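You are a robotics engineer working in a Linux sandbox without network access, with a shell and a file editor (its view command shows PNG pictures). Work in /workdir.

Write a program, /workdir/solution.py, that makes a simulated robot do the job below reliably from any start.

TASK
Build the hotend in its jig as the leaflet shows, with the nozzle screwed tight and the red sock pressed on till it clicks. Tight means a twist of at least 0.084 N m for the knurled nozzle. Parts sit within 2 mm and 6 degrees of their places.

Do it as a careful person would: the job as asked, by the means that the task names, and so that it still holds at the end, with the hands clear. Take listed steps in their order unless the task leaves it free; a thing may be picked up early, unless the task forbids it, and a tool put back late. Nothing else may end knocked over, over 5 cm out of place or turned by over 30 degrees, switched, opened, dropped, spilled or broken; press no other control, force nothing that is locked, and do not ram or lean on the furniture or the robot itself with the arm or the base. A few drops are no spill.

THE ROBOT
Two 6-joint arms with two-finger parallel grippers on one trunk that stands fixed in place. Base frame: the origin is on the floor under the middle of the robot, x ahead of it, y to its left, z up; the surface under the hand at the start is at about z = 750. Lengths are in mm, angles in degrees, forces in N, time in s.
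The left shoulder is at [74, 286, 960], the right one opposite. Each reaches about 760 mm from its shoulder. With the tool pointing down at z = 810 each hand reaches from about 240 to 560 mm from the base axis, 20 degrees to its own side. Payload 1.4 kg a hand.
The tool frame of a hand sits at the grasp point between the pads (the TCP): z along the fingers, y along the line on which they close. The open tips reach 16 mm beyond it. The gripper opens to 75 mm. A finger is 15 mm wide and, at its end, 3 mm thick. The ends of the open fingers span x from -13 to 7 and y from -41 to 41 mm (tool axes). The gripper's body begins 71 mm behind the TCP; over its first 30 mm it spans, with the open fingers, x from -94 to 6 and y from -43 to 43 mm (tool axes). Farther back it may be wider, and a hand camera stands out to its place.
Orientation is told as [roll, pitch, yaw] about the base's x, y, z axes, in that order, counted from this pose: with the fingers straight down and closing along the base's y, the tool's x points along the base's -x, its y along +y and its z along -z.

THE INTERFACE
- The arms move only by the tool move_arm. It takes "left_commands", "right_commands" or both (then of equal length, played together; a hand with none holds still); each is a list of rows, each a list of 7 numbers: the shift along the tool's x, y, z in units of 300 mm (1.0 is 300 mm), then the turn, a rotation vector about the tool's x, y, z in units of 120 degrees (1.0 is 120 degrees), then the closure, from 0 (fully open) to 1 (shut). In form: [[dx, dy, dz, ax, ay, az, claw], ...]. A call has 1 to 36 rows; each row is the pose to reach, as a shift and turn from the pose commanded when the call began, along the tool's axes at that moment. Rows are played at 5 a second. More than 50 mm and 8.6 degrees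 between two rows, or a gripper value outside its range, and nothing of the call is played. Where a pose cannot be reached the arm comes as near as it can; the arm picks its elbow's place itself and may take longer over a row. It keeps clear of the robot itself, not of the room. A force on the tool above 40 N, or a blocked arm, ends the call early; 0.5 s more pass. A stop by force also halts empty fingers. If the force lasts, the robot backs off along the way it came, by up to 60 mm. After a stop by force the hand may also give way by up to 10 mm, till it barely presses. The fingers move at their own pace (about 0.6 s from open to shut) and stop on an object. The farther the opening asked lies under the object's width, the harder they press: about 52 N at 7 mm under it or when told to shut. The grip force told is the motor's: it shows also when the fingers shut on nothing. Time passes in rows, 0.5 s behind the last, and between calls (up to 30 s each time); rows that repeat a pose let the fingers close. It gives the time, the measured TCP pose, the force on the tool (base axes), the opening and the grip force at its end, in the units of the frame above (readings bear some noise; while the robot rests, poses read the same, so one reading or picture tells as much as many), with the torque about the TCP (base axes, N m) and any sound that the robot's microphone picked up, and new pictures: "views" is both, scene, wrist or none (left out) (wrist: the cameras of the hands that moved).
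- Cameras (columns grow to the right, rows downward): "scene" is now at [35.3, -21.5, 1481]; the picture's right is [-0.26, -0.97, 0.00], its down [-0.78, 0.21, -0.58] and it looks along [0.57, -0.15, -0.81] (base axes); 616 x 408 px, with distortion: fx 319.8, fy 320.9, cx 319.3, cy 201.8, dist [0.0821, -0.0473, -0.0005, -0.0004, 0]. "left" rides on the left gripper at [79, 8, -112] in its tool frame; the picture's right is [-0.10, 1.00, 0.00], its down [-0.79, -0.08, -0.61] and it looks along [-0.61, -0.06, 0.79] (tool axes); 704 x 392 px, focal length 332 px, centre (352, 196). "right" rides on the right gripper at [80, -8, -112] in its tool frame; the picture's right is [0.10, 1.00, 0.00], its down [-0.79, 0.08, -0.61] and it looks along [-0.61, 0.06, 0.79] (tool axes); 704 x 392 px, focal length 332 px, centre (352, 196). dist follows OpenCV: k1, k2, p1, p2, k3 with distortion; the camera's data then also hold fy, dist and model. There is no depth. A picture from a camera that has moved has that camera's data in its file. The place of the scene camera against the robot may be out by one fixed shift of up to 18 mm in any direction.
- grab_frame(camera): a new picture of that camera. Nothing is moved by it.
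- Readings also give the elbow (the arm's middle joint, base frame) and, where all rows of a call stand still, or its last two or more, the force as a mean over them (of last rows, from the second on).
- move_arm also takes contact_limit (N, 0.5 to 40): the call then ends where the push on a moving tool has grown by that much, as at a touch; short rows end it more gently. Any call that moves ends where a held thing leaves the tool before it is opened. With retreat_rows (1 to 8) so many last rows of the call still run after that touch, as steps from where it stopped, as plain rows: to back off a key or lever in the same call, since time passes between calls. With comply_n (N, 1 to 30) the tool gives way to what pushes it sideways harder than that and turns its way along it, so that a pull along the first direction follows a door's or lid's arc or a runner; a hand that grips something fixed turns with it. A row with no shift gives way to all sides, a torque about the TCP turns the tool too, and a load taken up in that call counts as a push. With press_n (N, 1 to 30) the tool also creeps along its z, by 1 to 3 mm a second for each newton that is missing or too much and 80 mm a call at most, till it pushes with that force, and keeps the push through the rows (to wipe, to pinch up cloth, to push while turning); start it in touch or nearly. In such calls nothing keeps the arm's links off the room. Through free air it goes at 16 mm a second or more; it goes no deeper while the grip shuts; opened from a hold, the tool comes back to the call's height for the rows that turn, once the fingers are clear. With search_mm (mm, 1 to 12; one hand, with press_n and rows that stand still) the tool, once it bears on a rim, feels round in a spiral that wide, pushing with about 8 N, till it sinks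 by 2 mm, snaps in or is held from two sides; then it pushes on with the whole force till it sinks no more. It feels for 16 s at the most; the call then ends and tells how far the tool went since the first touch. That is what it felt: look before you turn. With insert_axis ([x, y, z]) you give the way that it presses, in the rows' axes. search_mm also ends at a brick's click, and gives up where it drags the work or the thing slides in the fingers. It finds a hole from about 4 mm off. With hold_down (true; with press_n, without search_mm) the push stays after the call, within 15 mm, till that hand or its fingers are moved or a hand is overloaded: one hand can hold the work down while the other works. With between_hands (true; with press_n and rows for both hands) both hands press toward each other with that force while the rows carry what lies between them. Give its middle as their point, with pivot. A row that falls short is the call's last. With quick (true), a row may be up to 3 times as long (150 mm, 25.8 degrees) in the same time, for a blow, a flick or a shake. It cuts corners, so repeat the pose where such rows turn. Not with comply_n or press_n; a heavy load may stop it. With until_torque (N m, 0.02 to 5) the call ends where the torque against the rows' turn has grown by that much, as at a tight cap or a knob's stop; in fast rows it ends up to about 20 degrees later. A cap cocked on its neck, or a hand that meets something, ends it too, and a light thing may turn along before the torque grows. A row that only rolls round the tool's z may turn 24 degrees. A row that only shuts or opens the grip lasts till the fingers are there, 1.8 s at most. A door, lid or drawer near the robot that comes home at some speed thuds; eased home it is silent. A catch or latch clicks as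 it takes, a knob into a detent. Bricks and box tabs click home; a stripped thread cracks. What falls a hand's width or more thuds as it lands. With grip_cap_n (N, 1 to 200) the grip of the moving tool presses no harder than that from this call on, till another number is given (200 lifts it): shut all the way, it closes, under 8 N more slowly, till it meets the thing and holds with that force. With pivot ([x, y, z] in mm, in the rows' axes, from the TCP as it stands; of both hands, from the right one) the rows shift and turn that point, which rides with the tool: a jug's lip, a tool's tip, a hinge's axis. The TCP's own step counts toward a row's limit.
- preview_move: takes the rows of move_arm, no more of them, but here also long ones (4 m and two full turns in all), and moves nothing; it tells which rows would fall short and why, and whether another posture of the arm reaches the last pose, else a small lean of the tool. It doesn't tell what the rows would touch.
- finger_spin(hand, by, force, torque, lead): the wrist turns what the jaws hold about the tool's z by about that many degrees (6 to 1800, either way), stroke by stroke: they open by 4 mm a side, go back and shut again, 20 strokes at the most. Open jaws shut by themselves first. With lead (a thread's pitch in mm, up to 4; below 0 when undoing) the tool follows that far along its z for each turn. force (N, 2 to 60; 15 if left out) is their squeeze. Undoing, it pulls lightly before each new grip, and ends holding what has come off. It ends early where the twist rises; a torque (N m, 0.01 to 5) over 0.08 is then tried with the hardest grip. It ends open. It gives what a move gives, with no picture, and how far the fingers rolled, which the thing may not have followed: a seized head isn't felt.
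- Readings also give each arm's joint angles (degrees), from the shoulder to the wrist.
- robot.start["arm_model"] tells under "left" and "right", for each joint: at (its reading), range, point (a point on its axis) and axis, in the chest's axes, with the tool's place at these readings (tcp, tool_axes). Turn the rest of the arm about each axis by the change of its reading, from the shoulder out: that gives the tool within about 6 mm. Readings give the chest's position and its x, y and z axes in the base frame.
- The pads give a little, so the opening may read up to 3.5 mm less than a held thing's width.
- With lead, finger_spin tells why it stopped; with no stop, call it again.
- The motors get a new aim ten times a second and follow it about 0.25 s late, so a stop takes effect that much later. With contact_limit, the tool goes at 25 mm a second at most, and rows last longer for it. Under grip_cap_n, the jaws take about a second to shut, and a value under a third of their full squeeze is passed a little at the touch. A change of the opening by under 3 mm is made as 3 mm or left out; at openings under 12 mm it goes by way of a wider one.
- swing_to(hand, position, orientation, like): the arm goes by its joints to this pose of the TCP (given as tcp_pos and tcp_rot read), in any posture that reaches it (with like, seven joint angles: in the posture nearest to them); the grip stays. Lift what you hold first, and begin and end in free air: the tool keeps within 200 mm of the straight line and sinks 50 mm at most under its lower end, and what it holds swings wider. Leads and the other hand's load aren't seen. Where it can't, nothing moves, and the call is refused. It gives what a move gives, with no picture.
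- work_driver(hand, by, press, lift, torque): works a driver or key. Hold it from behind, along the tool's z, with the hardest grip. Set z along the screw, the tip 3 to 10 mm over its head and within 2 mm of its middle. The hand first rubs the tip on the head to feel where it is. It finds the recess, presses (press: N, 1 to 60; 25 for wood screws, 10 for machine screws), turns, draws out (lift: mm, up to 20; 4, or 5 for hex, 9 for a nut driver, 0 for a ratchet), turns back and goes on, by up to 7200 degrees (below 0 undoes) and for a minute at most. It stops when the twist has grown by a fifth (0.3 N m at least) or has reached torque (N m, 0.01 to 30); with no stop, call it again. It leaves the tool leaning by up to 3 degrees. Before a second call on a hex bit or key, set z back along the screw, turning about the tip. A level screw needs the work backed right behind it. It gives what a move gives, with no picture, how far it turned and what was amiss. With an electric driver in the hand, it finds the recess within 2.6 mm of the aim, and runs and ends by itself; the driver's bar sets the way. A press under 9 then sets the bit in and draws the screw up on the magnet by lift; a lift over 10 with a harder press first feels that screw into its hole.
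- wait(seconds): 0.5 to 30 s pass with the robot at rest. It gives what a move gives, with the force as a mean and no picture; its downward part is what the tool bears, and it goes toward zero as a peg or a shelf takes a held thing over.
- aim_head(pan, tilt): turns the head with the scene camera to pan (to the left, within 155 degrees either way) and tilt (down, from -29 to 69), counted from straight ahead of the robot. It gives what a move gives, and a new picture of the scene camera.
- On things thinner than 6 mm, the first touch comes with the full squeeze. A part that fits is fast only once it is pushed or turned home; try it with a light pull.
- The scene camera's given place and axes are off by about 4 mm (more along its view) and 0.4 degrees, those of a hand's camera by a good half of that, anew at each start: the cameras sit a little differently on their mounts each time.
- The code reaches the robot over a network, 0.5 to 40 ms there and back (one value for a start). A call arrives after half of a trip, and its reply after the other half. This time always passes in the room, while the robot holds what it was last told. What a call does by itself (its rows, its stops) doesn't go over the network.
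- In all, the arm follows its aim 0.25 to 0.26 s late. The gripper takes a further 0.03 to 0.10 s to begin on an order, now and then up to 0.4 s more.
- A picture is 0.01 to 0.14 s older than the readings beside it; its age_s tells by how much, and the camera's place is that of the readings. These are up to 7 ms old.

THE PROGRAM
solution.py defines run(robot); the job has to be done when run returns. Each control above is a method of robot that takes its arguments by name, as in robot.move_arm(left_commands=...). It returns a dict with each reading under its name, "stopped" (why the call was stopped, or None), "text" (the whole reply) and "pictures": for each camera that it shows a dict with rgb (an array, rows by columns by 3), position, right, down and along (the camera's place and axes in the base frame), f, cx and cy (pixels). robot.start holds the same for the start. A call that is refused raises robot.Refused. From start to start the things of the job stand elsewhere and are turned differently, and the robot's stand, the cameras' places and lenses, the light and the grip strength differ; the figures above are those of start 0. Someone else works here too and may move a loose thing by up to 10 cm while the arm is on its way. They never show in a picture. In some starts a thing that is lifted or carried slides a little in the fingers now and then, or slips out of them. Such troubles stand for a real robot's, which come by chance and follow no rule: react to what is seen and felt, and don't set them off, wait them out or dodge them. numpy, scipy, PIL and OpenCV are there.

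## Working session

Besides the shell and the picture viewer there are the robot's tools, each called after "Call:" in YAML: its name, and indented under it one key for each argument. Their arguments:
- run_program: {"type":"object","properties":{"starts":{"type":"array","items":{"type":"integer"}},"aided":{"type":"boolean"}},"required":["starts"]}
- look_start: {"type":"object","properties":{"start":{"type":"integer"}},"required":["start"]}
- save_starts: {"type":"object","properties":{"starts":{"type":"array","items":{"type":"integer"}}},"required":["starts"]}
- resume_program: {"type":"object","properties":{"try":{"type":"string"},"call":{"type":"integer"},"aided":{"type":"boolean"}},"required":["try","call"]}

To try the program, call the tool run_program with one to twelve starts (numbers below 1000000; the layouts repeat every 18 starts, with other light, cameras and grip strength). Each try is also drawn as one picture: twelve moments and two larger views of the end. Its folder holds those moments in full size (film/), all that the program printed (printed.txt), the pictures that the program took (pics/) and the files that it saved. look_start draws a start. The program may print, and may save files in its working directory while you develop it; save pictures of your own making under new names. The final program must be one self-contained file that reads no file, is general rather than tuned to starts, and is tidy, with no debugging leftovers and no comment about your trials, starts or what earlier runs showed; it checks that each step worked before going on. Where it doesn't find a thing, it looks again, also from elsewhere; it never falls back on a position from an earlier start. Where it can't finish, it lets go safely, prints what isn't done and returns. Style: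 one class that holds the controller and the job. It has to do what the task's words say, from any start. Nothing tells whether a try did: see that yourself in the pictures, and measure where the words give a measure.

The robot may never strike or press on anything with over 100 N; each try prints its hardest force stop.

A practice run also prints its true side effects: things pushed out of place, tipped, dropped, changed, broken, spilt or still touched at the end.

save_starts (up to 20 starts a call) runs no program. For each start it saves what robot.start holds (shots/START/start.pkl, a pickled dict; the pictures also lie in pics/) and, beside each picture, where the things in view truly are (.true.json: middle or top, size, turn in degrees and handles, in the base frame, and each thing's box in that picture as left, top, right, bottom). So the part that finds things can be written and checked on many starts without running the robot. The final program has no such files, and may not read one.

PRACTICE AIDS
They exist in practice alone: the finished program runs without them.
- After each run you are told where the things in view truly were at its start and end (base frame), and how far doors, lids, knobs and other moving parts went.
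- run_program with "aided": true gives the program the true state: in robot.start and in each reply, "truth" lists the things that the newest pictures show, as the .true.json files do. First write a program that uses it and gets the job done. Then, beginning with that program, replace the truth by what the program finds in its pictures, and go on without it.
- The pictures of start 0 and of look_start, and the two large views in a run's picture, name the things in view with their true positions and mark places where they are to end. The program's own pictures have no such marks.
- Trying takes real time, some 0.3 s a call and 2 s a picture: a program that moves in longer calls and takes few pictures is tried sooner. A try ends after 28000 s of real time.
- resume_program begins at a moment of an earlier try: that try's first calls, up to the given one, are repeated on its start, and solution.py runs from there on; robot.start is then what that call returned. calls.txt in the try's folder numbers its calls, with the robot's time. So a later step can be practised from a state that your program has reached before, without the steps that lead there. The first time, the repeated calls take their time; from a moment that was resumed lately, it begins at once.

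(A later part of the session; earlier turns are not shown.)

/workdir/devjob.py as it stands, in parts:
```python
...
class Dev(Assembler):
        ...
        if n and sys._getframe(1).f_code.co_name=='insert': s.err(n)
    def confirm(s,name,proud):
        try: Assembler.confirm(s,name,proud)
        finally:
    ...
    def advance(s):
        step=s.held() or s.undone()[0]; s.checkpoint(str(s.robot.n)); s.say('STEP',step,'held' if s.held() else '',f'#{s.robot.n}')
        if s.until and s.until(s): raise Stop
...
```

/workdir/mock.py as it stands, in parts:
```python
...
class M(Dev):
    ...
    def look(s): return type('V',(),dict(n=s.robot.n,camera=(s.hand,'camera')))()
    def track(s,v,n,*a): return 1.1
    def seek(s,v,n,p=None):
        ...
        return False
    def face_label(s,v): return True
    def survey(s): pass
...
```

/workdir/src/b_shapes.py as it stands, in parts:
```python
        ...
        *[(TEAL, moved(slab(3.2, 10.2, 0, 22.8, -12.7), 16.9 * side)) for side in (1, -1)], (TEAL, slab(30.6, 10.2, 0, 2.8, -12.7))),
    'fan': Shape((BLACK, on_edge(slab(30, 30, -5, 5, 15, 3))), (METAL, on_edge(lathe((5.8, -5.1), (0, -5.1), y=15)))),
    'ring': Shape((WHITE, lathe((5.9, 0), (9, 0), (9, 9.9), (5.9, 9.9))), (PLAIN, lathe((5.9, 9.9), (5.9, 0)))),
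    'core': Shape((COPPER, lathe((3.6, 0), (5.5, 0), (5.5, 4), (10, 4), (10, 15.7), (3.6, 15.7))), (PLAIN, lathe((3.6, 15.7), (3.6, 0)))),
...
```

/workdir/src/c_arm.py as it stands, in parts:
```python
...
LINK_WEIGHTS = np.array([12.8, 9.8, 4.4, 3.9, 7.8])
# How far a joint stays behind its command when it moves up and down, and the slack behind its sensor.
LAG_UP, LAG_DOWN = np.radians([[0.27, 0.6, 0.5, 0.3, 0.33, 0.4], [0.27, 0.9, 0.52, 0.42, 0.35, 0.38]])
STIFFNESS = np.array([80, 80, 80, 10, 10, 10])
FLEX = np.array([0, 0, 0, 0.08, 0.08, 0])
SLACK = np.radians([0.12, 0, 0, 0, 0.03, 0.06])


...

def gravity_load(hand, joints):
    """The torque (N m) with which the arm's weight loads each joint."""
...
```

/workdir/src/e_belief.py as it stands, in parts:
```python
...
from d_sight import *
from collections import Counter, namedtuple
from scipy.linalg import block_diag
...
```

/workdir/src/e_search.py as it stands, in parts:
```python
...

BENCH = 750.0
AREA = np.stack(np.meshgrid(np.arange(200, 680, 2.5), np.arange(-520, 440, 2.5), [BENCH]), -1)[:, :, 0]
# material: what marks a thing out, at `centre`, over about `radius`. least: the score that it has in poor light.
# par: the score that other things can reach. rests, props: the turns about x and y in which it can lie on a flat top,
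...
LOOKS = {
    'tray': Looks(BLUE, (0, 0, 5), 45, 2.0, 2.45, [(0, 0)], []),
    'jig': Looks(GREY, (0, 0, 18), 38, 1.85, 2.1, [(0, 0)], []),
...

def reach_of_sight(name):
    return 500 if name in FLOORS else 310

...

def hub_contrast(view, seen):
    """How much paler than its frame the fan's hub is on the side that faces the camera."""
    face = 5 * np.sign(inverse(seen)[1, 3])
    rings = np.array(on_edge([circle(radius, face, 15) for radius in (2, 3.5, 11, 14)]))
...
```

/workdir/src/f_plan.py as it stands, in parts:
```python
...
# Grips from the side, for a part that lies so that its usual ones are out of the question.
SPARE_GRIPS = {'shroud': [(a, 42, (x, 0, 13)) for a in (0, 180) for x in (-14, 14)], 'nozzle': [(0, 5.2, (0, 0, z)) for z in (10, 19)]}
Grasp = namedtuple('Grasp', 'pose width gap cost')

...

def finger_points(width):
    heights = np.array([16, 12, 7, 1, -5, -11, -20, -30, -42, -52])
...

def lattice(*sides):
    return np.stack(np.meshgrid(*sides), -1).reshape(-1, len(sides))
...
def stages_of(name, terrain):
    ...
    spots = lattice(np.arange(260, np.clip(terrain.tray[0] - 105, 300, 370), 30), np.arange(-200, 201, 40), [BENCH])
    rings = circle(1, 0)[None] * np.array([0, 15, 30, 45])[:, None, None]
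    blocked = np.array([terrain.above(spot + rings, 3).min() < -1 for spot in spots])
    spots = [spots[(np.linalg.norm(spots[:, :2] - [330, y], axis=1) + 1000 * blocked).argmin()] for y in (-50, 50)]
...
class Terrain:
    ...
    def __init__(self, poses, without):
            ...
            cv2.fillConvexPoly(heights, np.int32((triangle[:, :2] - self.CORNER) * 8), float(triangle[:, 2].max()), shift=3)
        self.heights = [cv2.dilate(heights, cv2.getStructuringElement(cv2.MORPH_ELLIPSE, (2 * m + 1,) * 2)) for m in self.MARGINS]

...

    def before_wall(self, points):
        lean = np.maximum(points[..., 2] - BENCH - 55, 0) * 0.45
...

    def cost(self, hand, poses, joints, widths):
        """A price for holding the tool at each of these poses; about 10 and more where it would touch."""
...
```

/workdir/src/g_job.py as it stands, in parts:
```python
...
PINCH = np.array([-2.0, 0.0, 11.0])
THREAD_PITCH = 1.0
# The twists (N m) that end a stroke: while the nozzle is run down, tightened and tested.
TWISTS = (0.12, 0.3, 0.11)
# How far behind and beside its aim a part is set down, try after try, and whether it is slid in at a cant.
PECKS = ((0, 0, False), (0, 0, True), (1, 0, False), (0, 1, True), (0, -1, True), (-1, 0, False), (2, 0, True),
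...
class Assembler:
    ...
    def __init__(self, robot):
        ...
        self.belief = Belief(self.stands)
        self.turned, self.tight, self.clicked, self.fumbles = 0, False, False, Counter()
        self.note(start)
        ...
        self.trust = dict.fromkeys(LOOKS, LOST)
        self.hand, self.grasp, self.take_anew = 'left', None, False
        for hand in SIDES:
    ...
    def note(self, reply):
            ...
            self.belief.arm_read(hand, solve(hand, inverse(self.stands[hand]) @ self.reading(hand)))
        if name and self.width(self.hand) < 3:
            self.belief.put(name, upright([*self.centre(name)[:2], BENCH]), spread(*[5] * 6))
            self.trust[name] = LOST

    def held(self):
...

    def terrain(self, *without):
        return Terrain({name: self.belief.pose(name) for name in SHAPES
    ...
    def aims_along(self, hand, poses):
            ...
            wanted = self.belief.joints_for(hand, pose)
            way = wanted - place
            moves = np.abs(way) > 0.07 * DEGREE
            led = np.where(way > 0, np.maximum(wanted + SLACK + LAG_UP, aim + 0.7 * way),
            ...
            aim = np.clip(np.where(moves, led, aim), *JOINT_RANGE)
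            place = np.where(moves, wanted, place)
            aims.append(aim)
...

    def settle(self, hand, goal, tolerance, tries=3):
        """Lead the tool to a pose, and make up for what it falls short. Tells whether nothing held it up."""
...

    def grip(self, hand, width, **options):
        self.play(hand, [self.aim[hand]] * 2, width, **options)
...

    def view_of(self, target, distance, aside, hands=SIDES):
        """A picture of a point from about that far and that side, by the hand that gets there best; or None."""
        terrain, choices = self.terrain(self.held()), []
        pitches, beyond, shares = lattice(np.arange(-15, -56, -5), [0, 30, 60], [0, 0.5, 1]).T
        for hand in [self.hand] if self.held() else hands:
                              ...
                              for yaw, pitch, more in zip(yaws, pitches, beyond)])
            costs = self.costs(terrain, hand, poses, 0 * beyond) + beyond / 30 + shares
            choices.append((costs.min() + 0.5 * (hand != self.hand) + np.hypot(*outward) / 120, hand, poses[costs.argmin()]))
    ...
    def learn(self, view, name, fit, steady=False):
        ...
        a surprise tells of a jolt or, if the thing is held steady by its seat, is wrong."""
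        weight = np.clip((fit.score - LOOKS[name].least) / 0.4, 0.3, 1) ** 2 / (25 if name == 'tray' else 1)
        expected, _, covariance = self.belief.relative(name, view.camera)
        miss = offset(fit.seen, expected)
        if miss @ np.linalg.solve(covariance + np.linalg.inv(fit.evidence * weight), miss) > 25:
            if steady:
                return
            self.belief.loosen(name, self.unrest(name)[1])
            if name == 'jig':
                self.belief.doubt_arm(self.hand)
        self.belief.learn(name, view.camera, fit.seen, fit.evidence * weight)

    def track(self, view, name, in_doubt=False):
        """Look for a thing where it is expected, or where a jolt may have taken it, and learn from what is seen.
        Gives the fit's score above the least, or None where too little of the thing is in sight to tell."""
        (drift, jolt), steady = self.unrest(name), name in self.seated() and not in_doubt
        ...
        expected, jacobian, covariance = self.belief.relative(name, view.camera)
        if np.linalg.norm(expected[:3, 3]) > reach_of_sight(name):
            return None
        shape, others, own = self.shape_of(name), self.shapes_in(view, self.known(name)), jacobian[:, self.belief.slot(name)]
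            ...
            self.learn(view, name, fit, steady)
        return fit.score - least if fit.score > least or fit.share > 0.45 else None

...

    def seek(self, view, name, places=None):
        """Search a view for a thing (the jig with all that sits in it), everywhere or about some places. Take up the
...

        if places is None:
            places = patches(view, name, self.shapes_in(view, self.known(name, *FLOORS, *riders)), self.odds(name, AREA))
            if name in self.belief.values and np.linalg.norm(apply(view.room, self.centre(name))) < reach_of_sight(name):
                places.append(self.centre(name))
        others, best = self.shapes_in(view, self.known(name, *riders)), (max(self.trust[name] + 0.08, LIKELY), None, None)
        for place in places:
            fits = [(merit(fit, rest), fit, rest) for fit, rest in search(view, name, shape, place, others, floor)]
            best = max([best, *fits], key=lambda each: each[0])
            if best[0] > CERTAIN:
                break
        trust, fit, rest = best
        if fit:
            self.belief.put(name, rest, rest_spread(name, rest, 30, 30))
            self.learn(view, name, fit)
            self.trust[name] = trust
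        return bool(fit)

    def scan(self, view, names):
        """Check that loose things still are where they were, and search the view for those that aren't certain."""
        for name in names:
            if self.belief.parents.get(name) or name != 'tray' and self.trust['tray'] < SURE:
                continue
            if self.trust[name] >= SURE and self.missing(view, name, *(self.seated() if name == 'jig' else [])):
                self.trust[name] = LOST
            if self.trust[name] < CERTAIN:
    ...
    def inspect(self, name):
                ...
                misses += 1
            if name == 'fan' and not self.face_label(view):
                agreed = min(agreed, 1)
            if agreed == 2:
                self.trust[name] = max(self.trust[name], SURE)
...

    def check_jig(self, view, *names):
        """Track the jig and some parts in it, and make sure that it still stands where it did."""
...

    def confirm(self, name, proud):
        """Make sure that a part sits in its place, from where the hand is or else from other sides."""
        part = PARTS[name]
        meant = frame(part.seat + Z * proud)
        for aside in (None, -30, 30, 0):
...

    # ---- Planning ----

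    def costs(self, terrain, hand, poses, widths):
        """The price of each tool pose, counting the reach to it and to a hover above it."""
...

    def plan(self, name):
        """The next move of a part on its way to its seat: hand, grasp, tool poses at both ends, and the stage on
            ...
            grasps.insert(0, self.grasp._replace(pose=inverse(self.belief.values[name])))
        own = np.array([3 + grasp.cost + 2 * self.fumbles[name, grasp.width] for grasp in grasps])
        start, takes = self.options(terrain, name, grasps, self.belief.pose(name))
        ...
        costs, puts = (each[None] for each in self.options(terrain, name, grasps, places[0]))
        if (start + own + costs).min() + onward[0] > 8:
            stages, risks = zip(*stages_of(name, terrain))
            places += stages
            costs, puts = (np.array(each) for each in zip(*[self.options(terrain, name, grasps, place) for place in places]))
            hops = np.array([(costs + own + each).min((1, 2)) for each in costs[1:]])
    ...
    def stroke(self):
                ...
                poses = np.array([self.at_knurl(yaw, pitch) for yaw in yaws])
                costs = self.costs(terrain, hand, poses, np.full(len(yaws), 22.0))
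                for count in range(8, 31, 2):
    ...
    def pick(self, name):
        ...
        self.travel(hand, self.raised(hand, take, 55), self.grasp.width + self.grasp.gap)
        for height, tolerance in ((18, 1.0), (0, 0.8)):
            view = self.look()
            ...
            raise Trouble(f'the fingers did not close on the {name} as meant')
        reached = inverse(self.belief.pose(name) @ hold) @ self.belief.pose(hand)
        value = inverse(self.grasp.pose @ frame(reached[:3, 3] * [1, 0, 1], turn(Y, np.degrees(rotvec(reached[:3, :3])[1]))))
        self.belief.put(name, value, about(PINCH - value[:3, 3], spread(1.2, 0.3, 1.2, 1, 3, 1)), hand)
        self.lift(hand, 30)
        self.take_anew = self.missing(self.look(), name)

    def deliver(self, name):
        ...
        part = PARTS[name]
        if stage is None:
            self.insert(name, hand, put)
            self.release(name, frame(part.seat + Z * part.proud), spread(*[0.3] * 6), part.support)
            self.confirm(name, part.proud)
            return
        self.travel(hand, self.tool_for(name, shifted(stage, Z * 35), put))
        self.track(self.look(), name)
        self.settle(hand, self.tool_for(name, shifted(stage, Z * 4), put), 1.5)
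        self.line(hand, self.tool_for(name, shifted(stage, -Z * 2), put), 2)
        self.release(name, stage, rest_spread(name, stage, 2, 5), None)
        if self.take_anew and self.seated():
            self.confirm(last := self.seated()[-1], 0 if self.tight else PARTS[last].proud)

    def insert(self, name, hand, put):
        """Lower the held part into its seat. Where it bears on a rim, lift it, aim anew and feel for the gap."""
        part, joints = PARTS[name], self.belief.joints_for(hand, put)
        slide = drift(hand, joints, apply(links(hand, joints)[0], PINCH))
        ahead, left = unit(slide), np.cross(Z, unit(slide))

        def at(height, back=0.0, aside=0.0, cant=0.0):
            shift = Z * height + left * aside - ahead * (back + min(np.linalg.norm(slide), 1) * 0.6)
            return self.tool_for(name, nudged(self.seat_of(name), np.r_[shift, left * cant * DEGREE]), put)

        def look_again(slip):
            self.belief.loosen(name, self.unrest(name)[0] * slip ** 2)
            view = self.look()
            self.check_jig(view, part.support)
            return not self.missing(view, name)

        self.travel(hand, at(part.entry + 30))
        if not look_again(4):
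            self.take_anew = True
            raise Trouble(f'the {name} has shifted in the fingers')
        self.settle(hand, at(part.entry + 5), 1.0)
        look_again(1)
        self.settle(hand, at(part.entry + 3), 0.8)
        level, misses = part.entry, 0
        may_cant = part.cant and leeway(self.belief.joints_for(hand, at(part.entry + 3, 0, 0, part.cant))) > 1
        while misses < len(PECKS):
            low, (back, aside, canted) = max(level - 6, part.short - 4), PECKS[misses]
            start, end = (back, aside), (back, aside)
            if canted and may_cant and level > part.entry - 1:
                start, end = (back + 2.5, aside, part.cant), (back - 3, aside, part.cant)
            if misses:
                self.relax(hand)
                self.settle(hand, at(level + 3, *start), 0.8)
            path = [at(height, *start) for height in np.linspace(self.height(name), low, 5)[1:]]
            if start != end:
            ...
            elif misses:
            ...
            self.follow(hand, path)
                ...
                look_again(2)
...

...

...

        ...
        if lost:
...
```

```bash
cd /workdir; python3 - <<'E'
from ed import *
A,SH='src/c_arm.py','src/b_shapes.py'
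# ---- lag model
between(A,"# How far a joint stays behind","STIFFNESS","")
sub(A,"SLACK = np.radians([0.12, 0, 0, 0, 0.03, 0.06])\n","""# The slack behind each joint's sensor, and how much more than its lag a joint is led at the most.
SLACK = np.radians([0.12, 0, 0, 0, 0.03, 0.06])
WIND_UP = np.radians([0.5, 0.7, 0.7, 1.5, 1.5, 1.5])
""")
sub(A,"def gravity_load(hand, joints):",'''def lag(joints, rising):
    """How far friction keeps each joint behind its command; the shoulder's grows with the reach."""
    elbow = np.degrees(joints[2])
    return np.radians(np.where(rising, [0.27, np.interp(elbow, [82, 104], [0.75, 0.6]), 0.42, 0.27, 0.33, 0.4],
                               [0.27, np.interp(elbow, [56, 104], [1.1, 0.78]), 0.5, 0.37, 0.35, 0.38]))


def gravity_load(hand, joints):''')
between(J,"            way = wanted - place\n","            place = np.where(moves","""            way, sign = np.abs(wanted - place), np.sign(wanted - place)
            moves, led = way > 0.07 * DEGREE, wanted + sign * (SLACK + lag(wanted, sign > 0))
            led += sign * np.clip(sign * (aim - led) + 0.7 * way, 0, WIND_UP)
            aim = np.clip(np.where(moves, led, aim), *JOINT_RANGE)
""")
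between(J,"    def settle(","    def grip(",'''    def settle(self, hand, goal, tolerance, tries=4):
        """Lead the tool to a pose, and make up for what it falls short. Tells whether nothing held it up."""
        above = np.inf
        for _ in range(tries):
            self.line(hand, goal, 8)
            miss = offset(self.belief.pose(hand), goal)[:3]
            if np.linalg.norm(miss * [1, 1, 0.6]) < tolerance or miss[2] > max(3.5, above - 1):
                break
            above = miss[2]
        return miss[2] < 3.5

''')
# ---- fan
sub(SH,"""    'fan': Shape((BLACK, on_edge(slab(30, 30, -5, 5, 15, 3))), (METAL, on_edge(lathe((5.8, -5.1), (0, -5.1), y=15)))),""",
"""    'fan': Shape((BLACK, on_edge(slab(30, 30, -5, 5, 15, 3))),
                 *[(METAL, on_edge(lathe((5.8, face), (0, face), y=15))) for face in (-5.1, 5.1)]),""")
between(S,"\n\ndef hub_contrast",None,"")
between(J,"    def face_label(","    def check_jig(","")
sub(J,"""            if name == 'fan' and not self.face_label(view):
                agreed = min(agreed, 1)
""","")
between(D,"    def face_label(","    def plan(","")
# ---- seek
between(J,"        if places is None:\n            places = patches","    def scan(",'''        others, best = self.shapes_in(view, self.known(name, *riders)), (max(self.trust[name] + 0.08, LIKELY), None, None)
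        room, nod = view.room, 1.3 * np.sqrt(view.doubt[3, 3]) / DEGREE
        for tilt in (0, -nod, nod) if name in FLOORS and nod > 2 else (0,):
            view.room = frame(rotation=turn(X, tilt)) @ room
            for place in places or self.spots(view, name, riders):
                fits = [(merit(fit, rest), fit, rest) for fit, rest in search(view, name, shape, place, others, floor)]
                best = max([best, *fits], key=lambda each: each[0])
                if best[0] > CERTAIN:
                    break
        trust, fit, rest = best
        if fit:
            # The fan's faces look alike: its label is on the one that faces the front of the tray at first.
            if name == 'fan' and rest[:3, 1] @ self.belief.pose(name if name in self.belief.values else 'tray')[:3, 1] < 0:
                rest, fit = rest @ upright(0 * Z, 180), fit._replace(seen=fit.seen @ upright(0 * Z, 180))
            self.belief.put(name, rest, rest_spread(name, rest, 30, 30))
            self.learn(view, name, fit)
            self.trust[name] = trust
        return bool(fit)

''')
sub(J,"    def seek(self, view, name, places=None):",'''    def spots(self, view, name, riders):
        """The places of a view at which to search for a thing: those of its colour, and where it was last."""
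        places = patches(view, name, self.shapes_in(view, self.known(name, *FLOORS, *riders)), self.odds(name, AREA))
        if name in self.belief.values and np.linalg.norm(apply(view.room, self.centre(name))) < reach_of_sight(name):
            places.append(self.centre(name))
        return places

    def seek(self, view, name, places=None):''')
sub(S,"(0, 0, 5), 45, 2.0, 2.45,","(0, 0, 5), 45, 2.0, 2.6,")
sub(S,"""def reach_of_sight(name):
    return 500 if name in FLOORS else 310""","""def reach_of_sight(name):
    return 500 if name in FLOORS else CLOSE""")
sub(S,"BENCH = 750.0\n","BENCH = 750.0\nCLOSE = 310.0\n")
sub(J,"""        if np.linalg.norm(expected[:3, 3]) > reach_of_sight(name):
            return None""","""        if (distance := np.linalg.norm(expected[:3, 3])) > reach_of_sight(name):
            return None""")
sub(J,"if fit.score > least or fit.share > 0.45 else None","if fit.score > least or fit.share > 0.45 and distance < CLOSE else None")
# ---- held depth
between(J,"        weight = np.clip((fit.score","    def track(",'''        weight = np.clip((fit.score - LOOKS[name].least) / 0.4, 0.3, 1) ** 2 / (25 if name == 'tray' else 1)
        expected, _, covariance = self.belief.relative(name, view.camera)
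        miss, noise, ray = offset(fit.seen, expected), np.linalg.inv(fit.evidence * weight), np.r_[unit(fit.seen[:3, 3]), 0 * Z]
        if name == self.held():
            noise += np.outer(ray, ray) * HELD_DEPTH_ERROR ** 2
        if miss @ np.linalg.solve(covariance + noise, miss) > 25:
            if steady:
                return
            self.belief.loosen(name, self.unrest(name)[1])
            if name == 'jig':
                self.belief.doubt_arm(self.hand)
        self.belief.learn(name, view.camera, fit.seen, np.linalg.inv(noise))

''')
sub(J,"THREAD_PITCH = 1.0\n","THREAD_PITCH = 1.0\n# A held part is always seen from the same side, so that the error in its distance does not average out.\nHELD_DEPTH_ERROR = 3.5\n")
# ---- planner
between(P,"def finger_points(","def lattice(",'''def finger_points(heights, shares, outside):
    """Points on the outer or inner faces of the shut fingers, at some heights and shares of their breadth."""
    heights, shares, sides = lattice(heights, shares, [1, -1]).T
    back, thick = (np.interp(-heights, [-16, 11, 42, 62], sizes) for sizes in ([-7.5, -30, -62, -90], [2.9, 7.6, 20.4, 27]))
    return np.c_[6.2 + (back - 6.2) * shares, sides * (0.01 + outside * thick * (1 - 0.85 * shares)), heights]


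''')
s=open(P).read()
i=s.index("def lattice(");j=s.index("BODY = ")
lat=s[i:j]; s=s[:i]+s[j:]; s=s.replace("def finger_points(",lat+"def finger_points(")
s=s.replace("BODY = ","""BACKS = finger_points([*range(16, -15, -3), -20, -27, -35, -43, -52], np.linspace(0, 1, 5), True)
PADS = np.r_[finger_points(range(13, -15, -3), [0, 1], False), finger_points([16], np.linspace(0, 1, 5), False)]
# Points of the room that the fingers sweep as they close, and the share of the gap by which each is open.
SWEEP, SWEEP_OPEN = np.r_[BACKS, PADS, PADS, PADS], np.repeat([1, 1, 0.5, 0], [len(BACKS)] + [len(PADS)] * 3)
BODY = """)
open(P,'w').write(s)
sub(P,"for z in (10, 19)]}","for z in (4, 10, 16, 22)]}")
sub(P,"SPARE_GRIPS = {'shroud': [(a, 42, (x, 0, 13)) for a in (0, 180) for x in (-14, 14)], 'nozzle'","SPARE_GRIPS = {'shroud': [(a, 42, (x, 0, 13)) for a in (0, 180) for x in (-14, 14)],\n               'nozzle'")
between(P,"        self.heights = [cv2.dilate","    def before_wall(",'''        self.heights = np.dstack([cv2.dilate(heights, cv2.getStructuringElement(cv2.MORPH_ELLIPSE, (2 * margin + 1,) * 2))
                                  for margin in self.MARGINS])

    def clearance(self, points):
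        """How far the lowest of each row of points lies above the map, as widened by each of the margins."""
        points = np.float32(points)
        heights = cv2.remap(self.heights, points[..., :2] - np.float32(self.CORNER), None, cv2.INTER_NEAREST,
                            borderMode=cv2.BORDER_REPLICATE)
        return (points[..., 2:] - heights).min(1)

''')
sub(P,"    blocked = np.array([terrain.above(spot + rings, 3).min() < -1 for spot in spots])","    blocked = terrain.clearance(spots[:, None] + rings)[:, 3] < -1")
sub(P,"    rings = circle(1, 0)[None] * np.array([0, 15, 30, 45])[:, None, None]","    rings = np.concatenate([circle(radius, 0) for radius in (0, 15, 30, 45)])")
between(P,"    def cost(self",None,'''    def cost(self, hand, poses, joints, widths, gaps):
        """A price for holding the tool at each of these poses, its fingers closing over a gap to a width; about 10 and
        more where it would touch."""
        def placed(points):
            return np.float32(points) @ np.float32(poses[:, :3, :3].transpose(0, 2, 1)) + np.float32(poses[:, None, :3, 3])

        opened = np.float32((widths[:, None] + gaps[:, None] * SWEEP_OPEN) * np.sign(SWEEP[:, 1]) / 2)
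        tips = placed(SWEEP) + opened[..., None] * np.float32(poses[:, None, :3, 1])
        wrist = spins(Z, SIDES[hand] * joints[:, 0]) @ spins(Y, joints[:, 1:4].sum(1) - np.pi)
        motor = placed(-TCP_FROM_WRIST[None]) + lattice([-30, 105], [-30, 30], [-33, 45]) @ wrist.transpose(0, 2, 1)
        body = np.concatenate([placed(BODY), motor], 1)
        cost = np.clip([0.3, 0.8, 1.3] - self.clearance(tips)[:, :3], 0, 4) @ [4, 1, 0.4]
        lowest = self.clearance(body)[:, 3]
        nearest = self.before_wall(np.concatenate([body, tips[:, :len(BACKS):3]], 1)).min(1)
        trunk = np.where((np.abs(body[..., 1]) < 220) & (body[..., 2] < 950), 185 - body[..., 0], 0).max(1)
        return cost + (np.maximum(trunk, 0) / 6) ** 2 + (np.maximum(12 - lowest, 0) / 4) ** 2 + (np.maximum(15 - nearest, 0) / 10) ** 2
''')
between(J,"    def costs(","    def plan(",'''    def costs(self, terrain, hand, poses, widths=0.0, gaps=0.0):
        """The price of each tool pose, counting the reach to it and to a hover above it, and grasps that failed there."""
        joints = self.belief.joints_for(hand, poses)
        hover = poses + np.outer([0, 0, 30, 0], [0, 0, 0, 1])
        room = np.minimum(leeway(joints), leeway(self.belief.joints_for(hand, hover)) + 1)
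        costs, usable = np.full(len(poses), np.inf), (room > 1.5) & (poses[:, 2, 2] < -0.25)
        if usable.any():
            poses, joints, room, widths, gaps = (each[usable] for each in (poses, joints, room, *np.broadcast_arrays(widths, gaps, room)[:2]))
            lean = np.degrees(np.arctan2(poses[:, 2, 0], -poses[:, 2, 2]))
            stretch = 0.08 / np.sin((joints[:, 2] - np.arctan2(FOREARM[2], FOREARM[0])) / 2) ** 2
            fumbled = sum(3 * np.exp(-np.square((poses - fumble)[:, :3] / [0.6, 0.6, 0.6, 8]).sum((1, 2))) for fumble in self.fumbles)
            costs[usable] = (terrain.cost(hand, poses, joints, widths, gaps) + 5 / room + stretch + fumbled
                             + ((lean + 10) / 40) ** 2 + (poses[:, 2, 1] / 0.2) ** 2)
        return costs

    def options(self, terrain, name, grasps, pose):
        """For each hand and grasp, the lowest price of holding a part at a pose, and the tool pose that has it."""
        poses = ways_round(name, pose)[None] @ np.array([grasp.pose for grasp in grasps])[:, None]
        widths, gaps = np.repeat([(grasp.width, grasp.gap) for grasp in grasps], poses.shape[1], 0).T
        costs = np.array([self.costs(terrain, hand, poses.reshape(-1, 4, 4), widths, gaps).reshape(poses.shape[:2]) for hand in SIDES])
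        return costs.min(2), poses[np.arange(len(grasps)), costs.argmin(2)]

''')
sub(J,"3 + grasp.cost + 2 * self.fumbles[name, grasp.width] for","3 + grasp.cost for")
sub(J,"if (start + own + costs).min() + onward[0] > 8:","if (start + own + costs).min() + onward[0] > 9:")
sub(J,"self.costs(terrain, hand, poses, 0 * beyond)","self.costs(terrain, hand, poses)")
sub(J,"self.costs(terrain, hand, poses, np.full(len(yaws), 22.0))","self.costs(terrain, hand, poses, 12.6, 9.4)")
sub(J,"0, False, False, Counter()","0, False, False, []")
sub(B,"from collections import Counter, namedtuple","from collections import namedtuple")
sub(J,"        self.hand, self.grasp, self.take_anew = 'left', None, False","        self.hand, self.grasp, self.take_anew, self.unchecked = 'left', None, False, None")
# ---- view_of with lean
sub(J,"def view_of(self, target, distance, aside, hands=SIDES):","def view_of(self, target, distance, aside, hands=SIDES, lean=15):")
sub(J,"np.arange(-15, -56, -5)","np.arange(-lean, -56, -5)")
# ---- confirm
between(J,"    def confirm(","    # ---- Planning",'''    def confirm(self, name):
        """Make sure that a part sits in its place. Views from several sides each tell yes or no, till two agree."""
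        part, sits, lies = PARTS[name], 0, []
        meant = frame(part.seat + Z * np.clip(self.height(name), 0, part.proud))
        for aside in (None, -30, 30, 0):
            if view := self.look() if aside is None else self.view_of(self.centre(name), 205, aside, lean=30):
                self.check_jig(view, part.support)
                self.belief.loosen(name, spread(0.4, 0.4, 2, 1, 1, 1))
                score, off = self.track(view, name, True), offset(self.belief.values[name], meant)
                if (score or 0) > 0 and np.linalg.norm(off[:3]) < 1.8 and np.linalg.norm(off[3:5]) < 5 * DEGREE:
                    sits += 1
                elif score is not None:
                    lies.append((score, self.belief.pose(name)))
                self.belief.put(name, meant, spread(0.3, 0.3, 0.2, 0.3, 0.3, 0.7), part.support)
            if 2 in (sits, len(lies)):
                break
        self.unchecked = None
        if sits <= len(lies):
            pose = max(lies, key=lambda each: each[0], default=(0, self.belief.pose(name)))[1]
            self.belief.put(name, pose, rest_spread(name, pose, 2, 4))
            raise Trouble(f'the {name} does not sit in its place')

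''')
# ---- pick
between(J,"        for height, tolerance in ((18, 1.0), (0, 0.8)):","        reached = inverse(",'''        for height, tolerance in ((18, 1.2), (0, 0.8)):
            view = self.look()
            self.track(view, 'tray')
            if self.missing(view, name):
                raise Trouble(f'the {name} is not where it was')
            clear = self.settle(hand, shifted(self.belief.pose(name) @ hold, Z * height), tolerance, 2 if height else 4)
        if clear:
            self.grip(hand, 0, grip_cap_n=PARTS[name].squeeze)
        if not (clear and (-10 if name == 'sock' else -3) < self.width(hand) - self.grasp.width < 1):
            self.fumbles.append(self.belief.pose(name) @ hold)
            raise Trouble(f'the fingers did not close on the {name} as meant')
''')
sub(J,"hand)\n        self.lift(hand, 30)\n","hand)\n        self.relax(hand)\n        self.lift(hand, 30)\n")
# ---- deliver, insert
sub(J,"            self.confirm(name, part.proud)\n","            self.unchecked = name\n")
sub(J,"""        if self.take_anew and self.seated():
            self.confirm(last := self.seated()[-1], 0 if self.tight else PARTS[last].proud)
""","""        if self.take_anew and self.seated() and not self.turned:
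            self.unchecked = self.seated()[-1]
""")
between(J,"        def at(height, back","    def release(",'''        def at(height, back=0.0, aside=0.0, cant=0.0):
            shift = Z * height + left * aside - ahead * back
            return self.tool_for(name, nudged(self.seat_of(name), np.r_[shift, left * cant * DEGREE]), put)

        def astray():
            return offset(self.belief.pose(name), self.seat_of(name))[:3] * [1, 1, 0]

        def look_again(slip):
            self.belief.loosen(name, self.unrest(name)[0] * slip ** 2)
            view = self.look()
            self.check_jig(view, part.support)
            unseen, shift = self.missing(view, name), offset(inverse(self.belief.values[name]), self.grasp.pose)
            if unseen and slip > 2 or np.linalg.norm(shift[:3]) > 10 or np.linalg.norm(shift[3:]) > 20 * DEGREE:
                self.take_anew = True
                raise Trouble(f'the {name} has shifted in the fingers')

        level, misses, behind = part.entry, 0, min(np.linalg.norm(slide), 1) * 0.6
        self.travel(hand, at(level + 30))
        look_again(4)
        self.settle(hand, at(level + 5), 1.2, 2)
        look_again(1)
        self.settle(hand, at(level + 3, behind), 0.8)
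        may_cant = part.cant and leeway(self.belief.joints_for(hand, at(level + 3, 0, 0, part.cant))) > 1
        while misses < len(PECKS):
            low, (back, aside, canted) = max(level - 6, part.short - 4), PECKS[misses]
            if canted := canted and may_cant and level > part.entry - 1:
                start, end = (back + 3, aside, part.cant), (back - 5, aside, part.cant)
                sweep = [*np.linspace(start, end, 7)[1:], *np.linspace(end, [0, 0, 0], 5)]
            else:
                start = (back + behind, aside)
                sweep = [(start[0], aside + 4 * np.sin(k * np.pi / 3)) for k in range(1, 7) if misses]
            if misses:
                self.relax(hand)
                self.settle(hand, at(level + 3, *start), 0.8, 3)
            if not canted and self.height(name) > level + 1:
                self.follow(hand, [at(height, *start) for height in np.linspace(self.height(name), level - 3, 4)[1:]])
            if canted or astray() @ ahead + start[0] < 3 or self.height(name) < level - 1.5:
                self.follow(hand, [at(height, *start) for height in np.linspace(self.height(name), low, 4)[1:]]
                            + [at(low, *step) for step in sweep])
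            if misses % 2 or self.height(name) < part.short + 1.2:
                look_again(2)
            if self.height(name) < part.short + (2.8 if misses and (part.entry > 6 or np.linalg.norm(astray()) < 1.3) else 1.2):
                return
            if self.height(name) < level - 2.2:
                level, misses, behind = self.height(name), 0, 0.5
            else:
                misses, behind = misses + 1, behind if canted else np.clip((astray() @ ahead + start[0]) / 2, 0, 2.5)
        self.take_anew = True
        raise Trouble(f'the {name} does not go in')

''')
sub(J,"""        if not self.clicked:
            raise Trouble('the sock does not click')""","""        if not self.clicked:
            self.unchecked = 'sock'
            raise Trouble('the sock does not click')""")
sub(J,"""            self.find(lost[0])
        elif step in PARTS:""","""            self.find(lost[0])
        elif self.unchecked:
            self.confirm(self.unchecked)
        elif step in PARTS:""")
sub(D,"""    def confirm(s,name,proud):
        try: Assembler.confirm(s,name,proud)""","""    def confirm(s,name):
        try: Assembler.confirm(s,name)""")
sub(D,"s.say('STEP',step,'held' if s.held() else '',","s.say('STEP',step,'held' if s.held() else '',s.unchecked and 'check '+s.unchecked or '',")
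E
cat mock.py; cat t_off.py; cat t_r.py; cat t_n.py
```

```text
"kinematic smoke test of all code paths (no vision, random outcomes)"
from dv import *
import devjob,g_job,pickle,os,random
from devjob import Dev,Stop
os.makedirs('/tmp/mock',exist_ok=True); os.chdir('/tmp/mock')
class Refused(Exception): pass
class Fake:
    Refused=Refused
    def __init__(s,j): s.j=j; s.r=dict(j.reply); s.r['stopped']=None; s.start=s.r; s.pose={h:j.reading(h) for h in SIDES}; s.cmd={h:j.stands[h]@links(h,j.aim[h])[0] for h in SIDES}; s.t=0
    def reply(s,h,w=None,stopped=None,heard=None):
        r=dict(s.r); T=s.pose[h]; r[h+'_tcp_pos']=T[:3,3].tolist(); r[h+'_tcp_rot']=Rotation.from_matrix(T[:3,:3]@DOWN).as_euler('xyz',degrees=True).tolist()
        if w is not None: r[h+'_width']=w
        s.t+=1; r.update(stopped=stopped,heard=heard,time=s.t,text=''); s.r=r; return r
    def move_arm(s,left_commands=None,right_commands=None,**k):
        h='left' if left_commands else 'right'; rows=np.array(left_commands or right_commands); assert 1<=len(rows)<=36 and np.isfinite(rows).all()
        d=np.diff(np.r_[[np.zeros(7)],rows],axis=0); assert np.linalg.norm(d[:,:3],axis=1).max()*300<50
        c0=s.cmd[h]; S=s.j.stands[h]; q=solve(h,inverse(S)@s.pose[h])
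        for row in rows:
            s.cmd[h]=c0@frame(row[:3]*300,Rotation.from_rotvec(row[3:6]*120,degrees=True).as_matrix()); a=solve(h,inverse(S)@s.cmd[h]); q=np.clip(q,a-LAG_UP,a+LAG_DOWN)
        s.pose[h]=S@links(h,q)[0]
        f=sys._getframe(); names=[]
        while f: names.append(f.f_code.co_name); f=f.f_back
        w=75*(1-row[6]); j=s.j; stopped=heard=None
        if 'insert' in names and 'follow' in names and 'line' not in names and random.random()<.6: s.pose[h]=shifted(s.pose[h],Z*6)
        if w<1 and (j.held() or 'pick' in names and 'grip_cap_n' in k): w=j.grasp.width-.5
        if w<1 and 'screw' in names: w=12
        if 'until_torque' in k and j.turned>2100 and k['until_torque']<.2: stopped='torque'; s.cmd[h]=s.pose[h]
        if 'press' in names and 'line' not in names and random.random()<.3: heard='snap'
        if j.held() and random.random()<SLIP: w=0
        return s.reply(h,w,stopped,heard)
    def swing_to(s,hand,position,orientation,like):
        s.cmd[hand]=s.pose[hand]=frame(position,Rotation.from_euler('xyz',orientation,degrees=True).as_matrix()@DOWN); return s.reply(hand)
class M(Dev):
    max_time=1e9; max_setbacks=100
    def look(s): return type('V',(),dict(n=s.robot.n,camera=(s.hand,'camera')))()
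    def track(s,v,n,*a): return 1.1
    def seek(s,v,n,p=None):
        if s.trust[n]<SURE:
            if s.belief.pose(n)[2,3]<751 and n in PARTS: s.belief.put(n,shifted(random.choice(resting(n,random.choice(LOOKS[n].rests),30)),[380,-20,750]),spread(*[1]*6))
            s.trust[n]=.3; return True
        return False
    def face_label(s,v): return True
    def survey(s): pass
SLIP=float(sys.argv[2]) if len(sys.argv)>2 else 0
j=M.__new__(M); d,n,_=pickle.load(open(sys.argv[1],'rb')); j.__dict__.update(dict(turned=0,fumbles=Counter())); j.__dict__.update(d); j.robot=devjob.Spy(Fake(j),j); j.out=open('log.txt','w'); j.looks_log=[]; j.t0=time.time(); g_job.print=j.printed
j.build(); print(j.robot.n,j.setbacks,j.undone())
"offline replay of scan() on stored survey pictures"
from dv import *
import devjob,io
from devjob import Dev
def make(L):
    j=Dev.__new__(Dev); b=Belief({k:frame([60,-300*SIDES[k],959.8]) for k in SIDES})
    for k in SIDES: b.arm_read(k,L[0]['belief'].joints[k]); b.put((k,'camera'),L[-1]['belief'].values[k,'camera'],spread(.3,.3,.5,.15,.15,.15),k)
    j.belief=b; j.trust=dict.fromkeys(LOOKS,LOST); j.out=sys.stdout; j.looks_log=[]; j.truth={}; j.reply={}
    for l in L: j.truth={**l['truth'],**j.truth}
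    return j
if __name__=='__main__':
    L=looks(sys.argv[1],sys.argv[2]); j=make(L); L=[l for l in L if l['width']<5 and l['n'] not in (7,17) and l['n']<int(sys.argv[3])] if int(sys.argv[1])>=28 else [l for l in L if l['n']>4]
    for l in L:
        v=view(l); v.n=l['n']; j.hand=v.hand; j.belief.arm_read(v.hand,l['belief'].joints[v.hand]); j.looks_log.append(dict(fits=[])); t=time.time()
        j.scan(v,LOOKS); print('view',l['n'],v.hand,int(time.time()-t))
    print({k:round(float(x),2) for k,x in j.trust.items()})
    if '-v' in sys.argv: grid([show(l,fits=k['fits']) for l,k in zip(L,j.looks_log)])
"can every resting pose be brought to the seat?"
from t_n import *
import random
L=byn(30,3); l=L[max(n for n in L if n<=545)]; e=lambda T:Rotation.from_matrix(T[:3,:3]@DOWN).as_euler('ZYX',degrees=True).round()
for name in sys.argv[1:]:
    for rest in LOOKS[name].rests[1:]:
        for yaw in (1,5):
            j=job(l); j.take_anew=False; j.fumbles=Counter()
            for k in list(PARTS)[list(PARTS).index(name)+1:]: j.trust[k]=LOST
            R=resting(name,rest,30); j.belief.put(name,shifted(R[yaw%len(R)],[400,-90,750]),spread(*[1]*6)); out=[]
            try:
                for hop in range(4):
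                    r=j.plan(name); out.append(f'{j.total[0]:.0f}({j.total[1]:.0f},{j.total[2]:.0f})w{r[1].width}')
                    if r[4] is None: break
                    j.belief.put(name,r[4],spread(*[1]*6))
            except Trouble as t: out.append('NONE')
            print(name,rest,yaw,*out,flush=True)
from dv import *
import sys
def job(l):
    j=Assembler.__new__(Assembler); j.belief=copy.deepcopy(l['belief']); j.trust=dict(l['trust']); j.hand=l['hand']; j.reply={j.hand+'_width':l['width']}; return j
if __name__=='__main__':
    L=byn(30,5)
    for n in L:
        l=L[n]
        if not (20<n<308) or 'nozzle' not in l['seen']: continue
        j=job(l); v=view(l); t=np.array(l['truth']['nozzle']['centre'])
        if j.trust['tray']<SURE or j.held(): continue
        j.track(v,'tray'); v.room,_,v.doubt=j.belief.relative(None,v.camera)
        d=np.linalg.norm(apply(v.room,t))
        if d>310: continue
        head=t+[12,0,0]; j.trust['nozzle']=LOST
        P=patches(v,'nozzle',j.shapes_in(v,j.known('nozzle',*FLOORS)),j.odds('nozzle',AREA))
        r=j.seek(v,'nozzle',[head+[2,-1,0]])
        print(n,int(d),[int(np.linalg.norm((p-head)[:2])) for p in P],'direct',r,round(j.trust['nozzle'],2))
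```

```bash
cd /workdir; export OPENBLAS_NUM_THREADS=1; python3 - <<'E'
from ed import *
sub(J,"""        if name and self.width(self.hand) < 3:
            self.belief.put(name, upright([*self.centre(name)[:2], BENCH]), spread(*[5] * 6))
            self.trust[name] = LOST
""","""        if not name or self.width(self.hand) > 3:
            return
        if np.linalg.norm(self.astray(name)) < 6:
            self.take_as_seated(name)
        else:
            self.belief.put(name, upright([*self.centre(name)[:2], BENCH]), spread(*[5] * 6))
            self.trust[name] = LOST

    def take_as_seated(self, name):
        \"\"\"Believe, till that is checked, that a part has dropped into its seat.\"\"\"
        part, self.unchecked = PARTS[name], name
        self.belief.put(name, frame(part.seat + Z * part.proud), spread(*[0.3] * 6), part.support)
""")
sub(J,"    def terrain(self",'''    def astray(self, name):
        """How far a part is beside its seat."""
        return offset(self.belief.pose(name), self.seat_of(name))[:3] * [1, 1, 0]

    def terrain(self''')
sub(J,"""        def astray():
            return offset(self.belief.pose(name), self.seat_of(name))[:3] * [1, 1, 0]

""","")
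s=open(J).read().replace("astray()","self.astray(name)"); open(J,'w').write(s)
between(J,"        part = PARTS[name]\n        if stage is None:","    def insert(",'''        if stage is None:
            self.insert(name, hand, put)
            self.relax(hand)
            self.take_as_seated(name)
        else:
            self.travel(hand, self.tool_for(name, shifted(stage, Z * 35), put))
            self.track(self.look(), name)
            self.settle(hand, self.tool_for(name, shifted(stage, Z * 4), put), 1.5)
            self.line(hand, self.tool_for(name, shifted(stage, -Z * 2), put), 2)
            self.relax(hand)
            self.belief.put(name, stage, rest_spread(name, stage, 2, 5))
            if self.take_anew and self.seated() and not self.turned:
                self.unchecked = self.seated()[-1]
        self.grip(hand, self.grasp.width + min(self.grasp.gap, 10))
        self.lift(hand, 25)

''')
between(J,"    def release(","    def screw(","")
sub('mock.py',"np.clip(q,a-LAG_UP,a+LAG_DOWN)","np.clip(q,a-lag(a,True),a+lag(a,False))")
sub('mock.py',"j.__dict__.update(dict(turned=0,fumbles=Counter())); j.__dict__.update(d);","j.__dict__.update(d); j.__dict__.update(dict(turned=0,fumbles=[],unchecked=None));")
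sub('t_r.py',"Counter()","[]")
E
time python3 mock.py /workdir/runs/030_start8/cp_30.pkl; grep -E "PLAN|PRINT|STROKE" /tmp/mock/log.txt | cut -c1-170
time python3 mock.py /workdir/runs/031_start50/cp_30.pkl 0.01; grep -E "PLAN|PRINT|STROKE" /tmp/mock/log.txt | cut -c1-170
```

```text
379 0 []
PLAN cooler right [4.  0.4 0.6 0. ] w28+12 [ 79. -20.  -0.] [-57. -20.   0.]  0s
PLAN cooler right [3.6 0.  0.6 0. ] w28+12 [ 79. -20.  -0.] [-57. -20.   0.]  0s
PLAN shroud right [4.2 0.7 0.6 0. ] w37+12 [  1. -25.  -1.] [-57. -25.   0.]  0s
PLAN shroud right [3.6 0.  0.6 0. ] w37+12 [  1. -25.  -1.] [-57. -25.   0.]  0s
PLAN fan right [4.5 0.8 0.6 0. ] w30+12 [  0. -32.   1.] [-57. -30.   0.]  0s
PLAN fan right [3.6 0.  0.6 0. ] w30+12 [  0. -32.   1.] [-57. -30.   0.]  0s
PLAN ring right [6.1 1.6 1.  0. ] w18+12 [ 24. -27.  -1.] [-47. -25.   0.]  1s
PLAN ring right [4.5 0.  1.  0. ] w18+12 [ 34. -26.  -2.] [-47. -25.   0.]  1s
PLAN core left [13.9  4.1  2.1  4.2] w20+12 [-94. -50.  -1.] [50. 40.  0.] STAGE [320. -40. 750.] 12s
PLAN core left [9.7 0.  2.  4.2] w20+12 [-94. -50.  -1.] [50. 40.  0.] STAGE [320. -40. 750.] 12s
PLAN core right [4.2 0.3 0.9 0. ] w20+12 [130.   0.   0.] [113.  -0.  -0.]  1s
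PLAN core right [3.9 0.  0.9 0. ] w20+12 [130.   0.  -0.] [113.   0.  -0.]  1s
PLAN nozzle left [15.3  1.2  1.3  5.7] w5.2+6 [-10.  -9.   2.] [-60. -17.  -0.] STAGE [302.6  -9.9 752.6] 21s
PLAN nozzle left [14.3  0.   1.4  5.7] w5.2+6 [-10.  -9.   2.] [-60. -17.  -0.] STAGE [302.6  -9.9 752.6] 21s
PLAN nozzle right [5.7 1.2 1.5 0. ] w12.6+12 [-60.  27.   0.] [-27. -55.   0.]  1s
PLAN nozzle right [4.5 0.  1.5 0. ] w12.6+12 [-60.  27.   0.] [-27. -55.   0.]  1s
STROKE right -10 86 -88
PLAN sock right [6.2 1.7 1.  0. ] w26+12 [ 40. -47.  -1.] [  3. -45.   0.]  1s
PLAN sock right [4.5 0.  1.  0. ] w26+12 [ 40. -47.  -1.] [  3. -45.   0.]  0s
PRINT The hotend is built.
385 1 []
PLAN cooler right [4.4 0.7 0.7 0. ] w28+12 [ 64. -34.   1.] [-46. -35.   0.]  0s
PLAN cooler right [3.7 0.  0.7 0. ] w28+12 [ 64. -34.   1.] [-46. -35.   0.]  0s
PLAN shroud left [4.2 0.4 0.8 0. ] w37+12 [  0. -26.  -0.] [-46. -25.   0.]  0s
PLAN shroud left [3.8 0.  0.8 0. ] w37+12 [  0. -26.  -0.] [-46. -25.   0.]  0s
PLAN fan left [4.1 0.4 0.7 0. ] w30+12 [ -0. -27.   1.] [-46. -25.   0.]  0s
PLAN fan left [3.7 0.  0.7 0. ] w30+12 [ -0. -27.   1.] [-46. -25.   0.]  0s
PRINT Setback: the fan slipped out of the fingers
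PLAN ring left [6.8 0.8 2.5 0. ] w18+12 [ 10. -23.   0.] [-56. -20.   0.]  1s
PLAN ring left [6.  0.  2.5 0. ] w18+12 [ 10. -23.   0.] [-56. -20.   0.]  1s
PLAN core left [5.7 0.8 1.3 0. ] w20+12 [-36. -26.   2.] [-56. -25.   0.]  1s
PLAN core left [4.9 0.  1.4 0. ] w20+12 [-36. -26.   2.] [-56. -25.   0.]  1s
PLAN nozzle right [35.9  7.9 14.9  5.9] w5.2+6 [168.  18. -20.] [-80.  37.   0.] STAGE [296.  -74.2 752.6] 21s
PLAN nozzle right [28.3  0.  15.2  5.9] w5.2+6 [168.  18. -20.] [-80.  38.   0.] STAGE [296.  -74.2 752.6] 20s
PLAN nozzle right [5.9 1.1 1.8 0. ] w12.6+12 [100.  23.   0.] [-16. -60.   0.]  1s
PLAN nozzle right [4.8 0.  1.8 0. ] w12.6+12 [100.  22.  -0.] [-16. -60.   0.]  1s
STROKE right -5 122 -52
PLAN sock left [4.5 0.4 1.1 0. ] w26+12 [-64. -25.   2.] [-56. -25.   0.]  1s
PLAN sock left [4.1 0.  1.1 0. ] w26+12 [-54. -26.   1.] [-56. -25.   0.]  1s
PRINT The hotend is built.
real	1m30.302s
user	1m26.573s
sys	0m5.381s

real	1m6.812s
user	1m4.175s
sys	0m4.000s
```

```bash
cd /workdir; export OPENBLAS_NUM_THREADS=1; python3 - <<'E'
from ed import *
sub(J,"zip(*[self.options(terrain, name, grasps, place) for place in places]))","zip(*[self.options(terrain, name, grasps, shifted(place, Z * 2 * bool(k)))\n                                                             for k, place in enumerate(places)]))")
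E
cat > t_p.py <<'E'
"plan for a part from the last logged look before it is picked: python3 t_p.py NAME RUN START ..."
from t_n import *
e=lambda T:Rotation.from_matrix(T[:3,:3]@DOWN).as_euler('ZYX',degrees=True).round()
name=sys.argv[1]; ims=[]
for run,st in zip(sys.argv[2::2],sys.argv[3::2]):
    txt=open(f'runs/{int(run):03d}_start{st}/log.txt').read().split('\n'); k=next(i for i,l in enumerate(txt) if l.startswith('PLAN '+name))
    import re
    n=next(int(m.group(1)) for l in txt[k::-1] if (m:=re.match(r'\s*#(\d+)',l))); L=looks(run,st); i=next(i for i,l in enumerate(L) if l['n']>n)
    j=job(L[i]); j.take_anew=False; j.fumbles=[]; ims.append(show(L[i-1],2,crop=(232,60,472,250)))
    for rep in range(2):
        t=time.time(); r=j.plan(name); hold=inverse(j.belief.pose(name))@r[2]; q=j.belief.joints_for(r[0],r[2])
        print(st,r[0],np.round(j.total,1),f'w{r[1].width}+{r[1].gap}',e(r[2]),'tip',apply(hold,[0,0,16]).round(1),'J3',int(np.degrees(q[2])),'stage' if r[4] is not None else '',f'{time.time()-t:.0f}s',flush=True); j.fumbles.append(r[2])
grid(ims,3)
E
python3 t_p.py nozzle 31 50 30 5 30 8 31 42 31 40 31 37
```

```text
50 right [27.8 11.1  3.6  5.9] w5.2+6 [167.  14. -26.] tip [0.6 0.4 6.7] J3 53 stage 20s
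50 right [30.8 14.1  3.6  5.9] w5.2+6 [167.  14. -26.] tip [0.6 0.4 6.7] J3 53 stage 20s
5 left [17.8  7.1  1.2  5.8] w12.6+6 [-140.   17.    8.] tip [ 2.6 -0.5 37.6] J3 100 stage 19s
5 left [18.1  7.   1.1  5.8] w12.6+6 [ 44. -36.  -9.] tip [ 2.8 -0.5 34.3] J3 102 stage 18s
8 left [13.1  0.7  0.4  5.3] w5.2+6 [ -9. -11.   4.] tip [ 3.7  0.7 14.6] J3 67 stage 17s
8 left [15.5  2.5  0.5  5.3] w5.2+6 [ -6. -21.  -7.] tip [ 2.6  0.  14.8] J3 90 stage 18s
42 left [40.2 27.1  0.3  5.7] w5.2+6 [-67. -15.  25.] tip [2.2 0.8 8.4] J3 114 stage 18s
42 left [43.2 30.1  0.3  5.7] w5.2+6 [-67. -15.  25.] tip [2.2 0.8 8.4] J3 114 stage 17s
40 left [10.4  0.9  0.3  5.7] w12.6+12 [-95.   0.  -0.] tip [ 2.   0.  32.5] J3 58 stage 17s
40 left [10.9  0.9  0.6  5.8] w12.6+12 [85. -0.  0.] tip [ 2.   0.  36.5] J3 73 stage 19s
37 left [8.4 0.7 4.6 0. ] w12.6+12 [59.  7. -5.] tip [ 2.9  0.  31.7] J3 79  1s
37 left [9.6 0.7 0.3 5.7] w12.6+12 [-121.  -12.    5.] tip [ 4.   0.  35.2] J3 85 stage 18s
```

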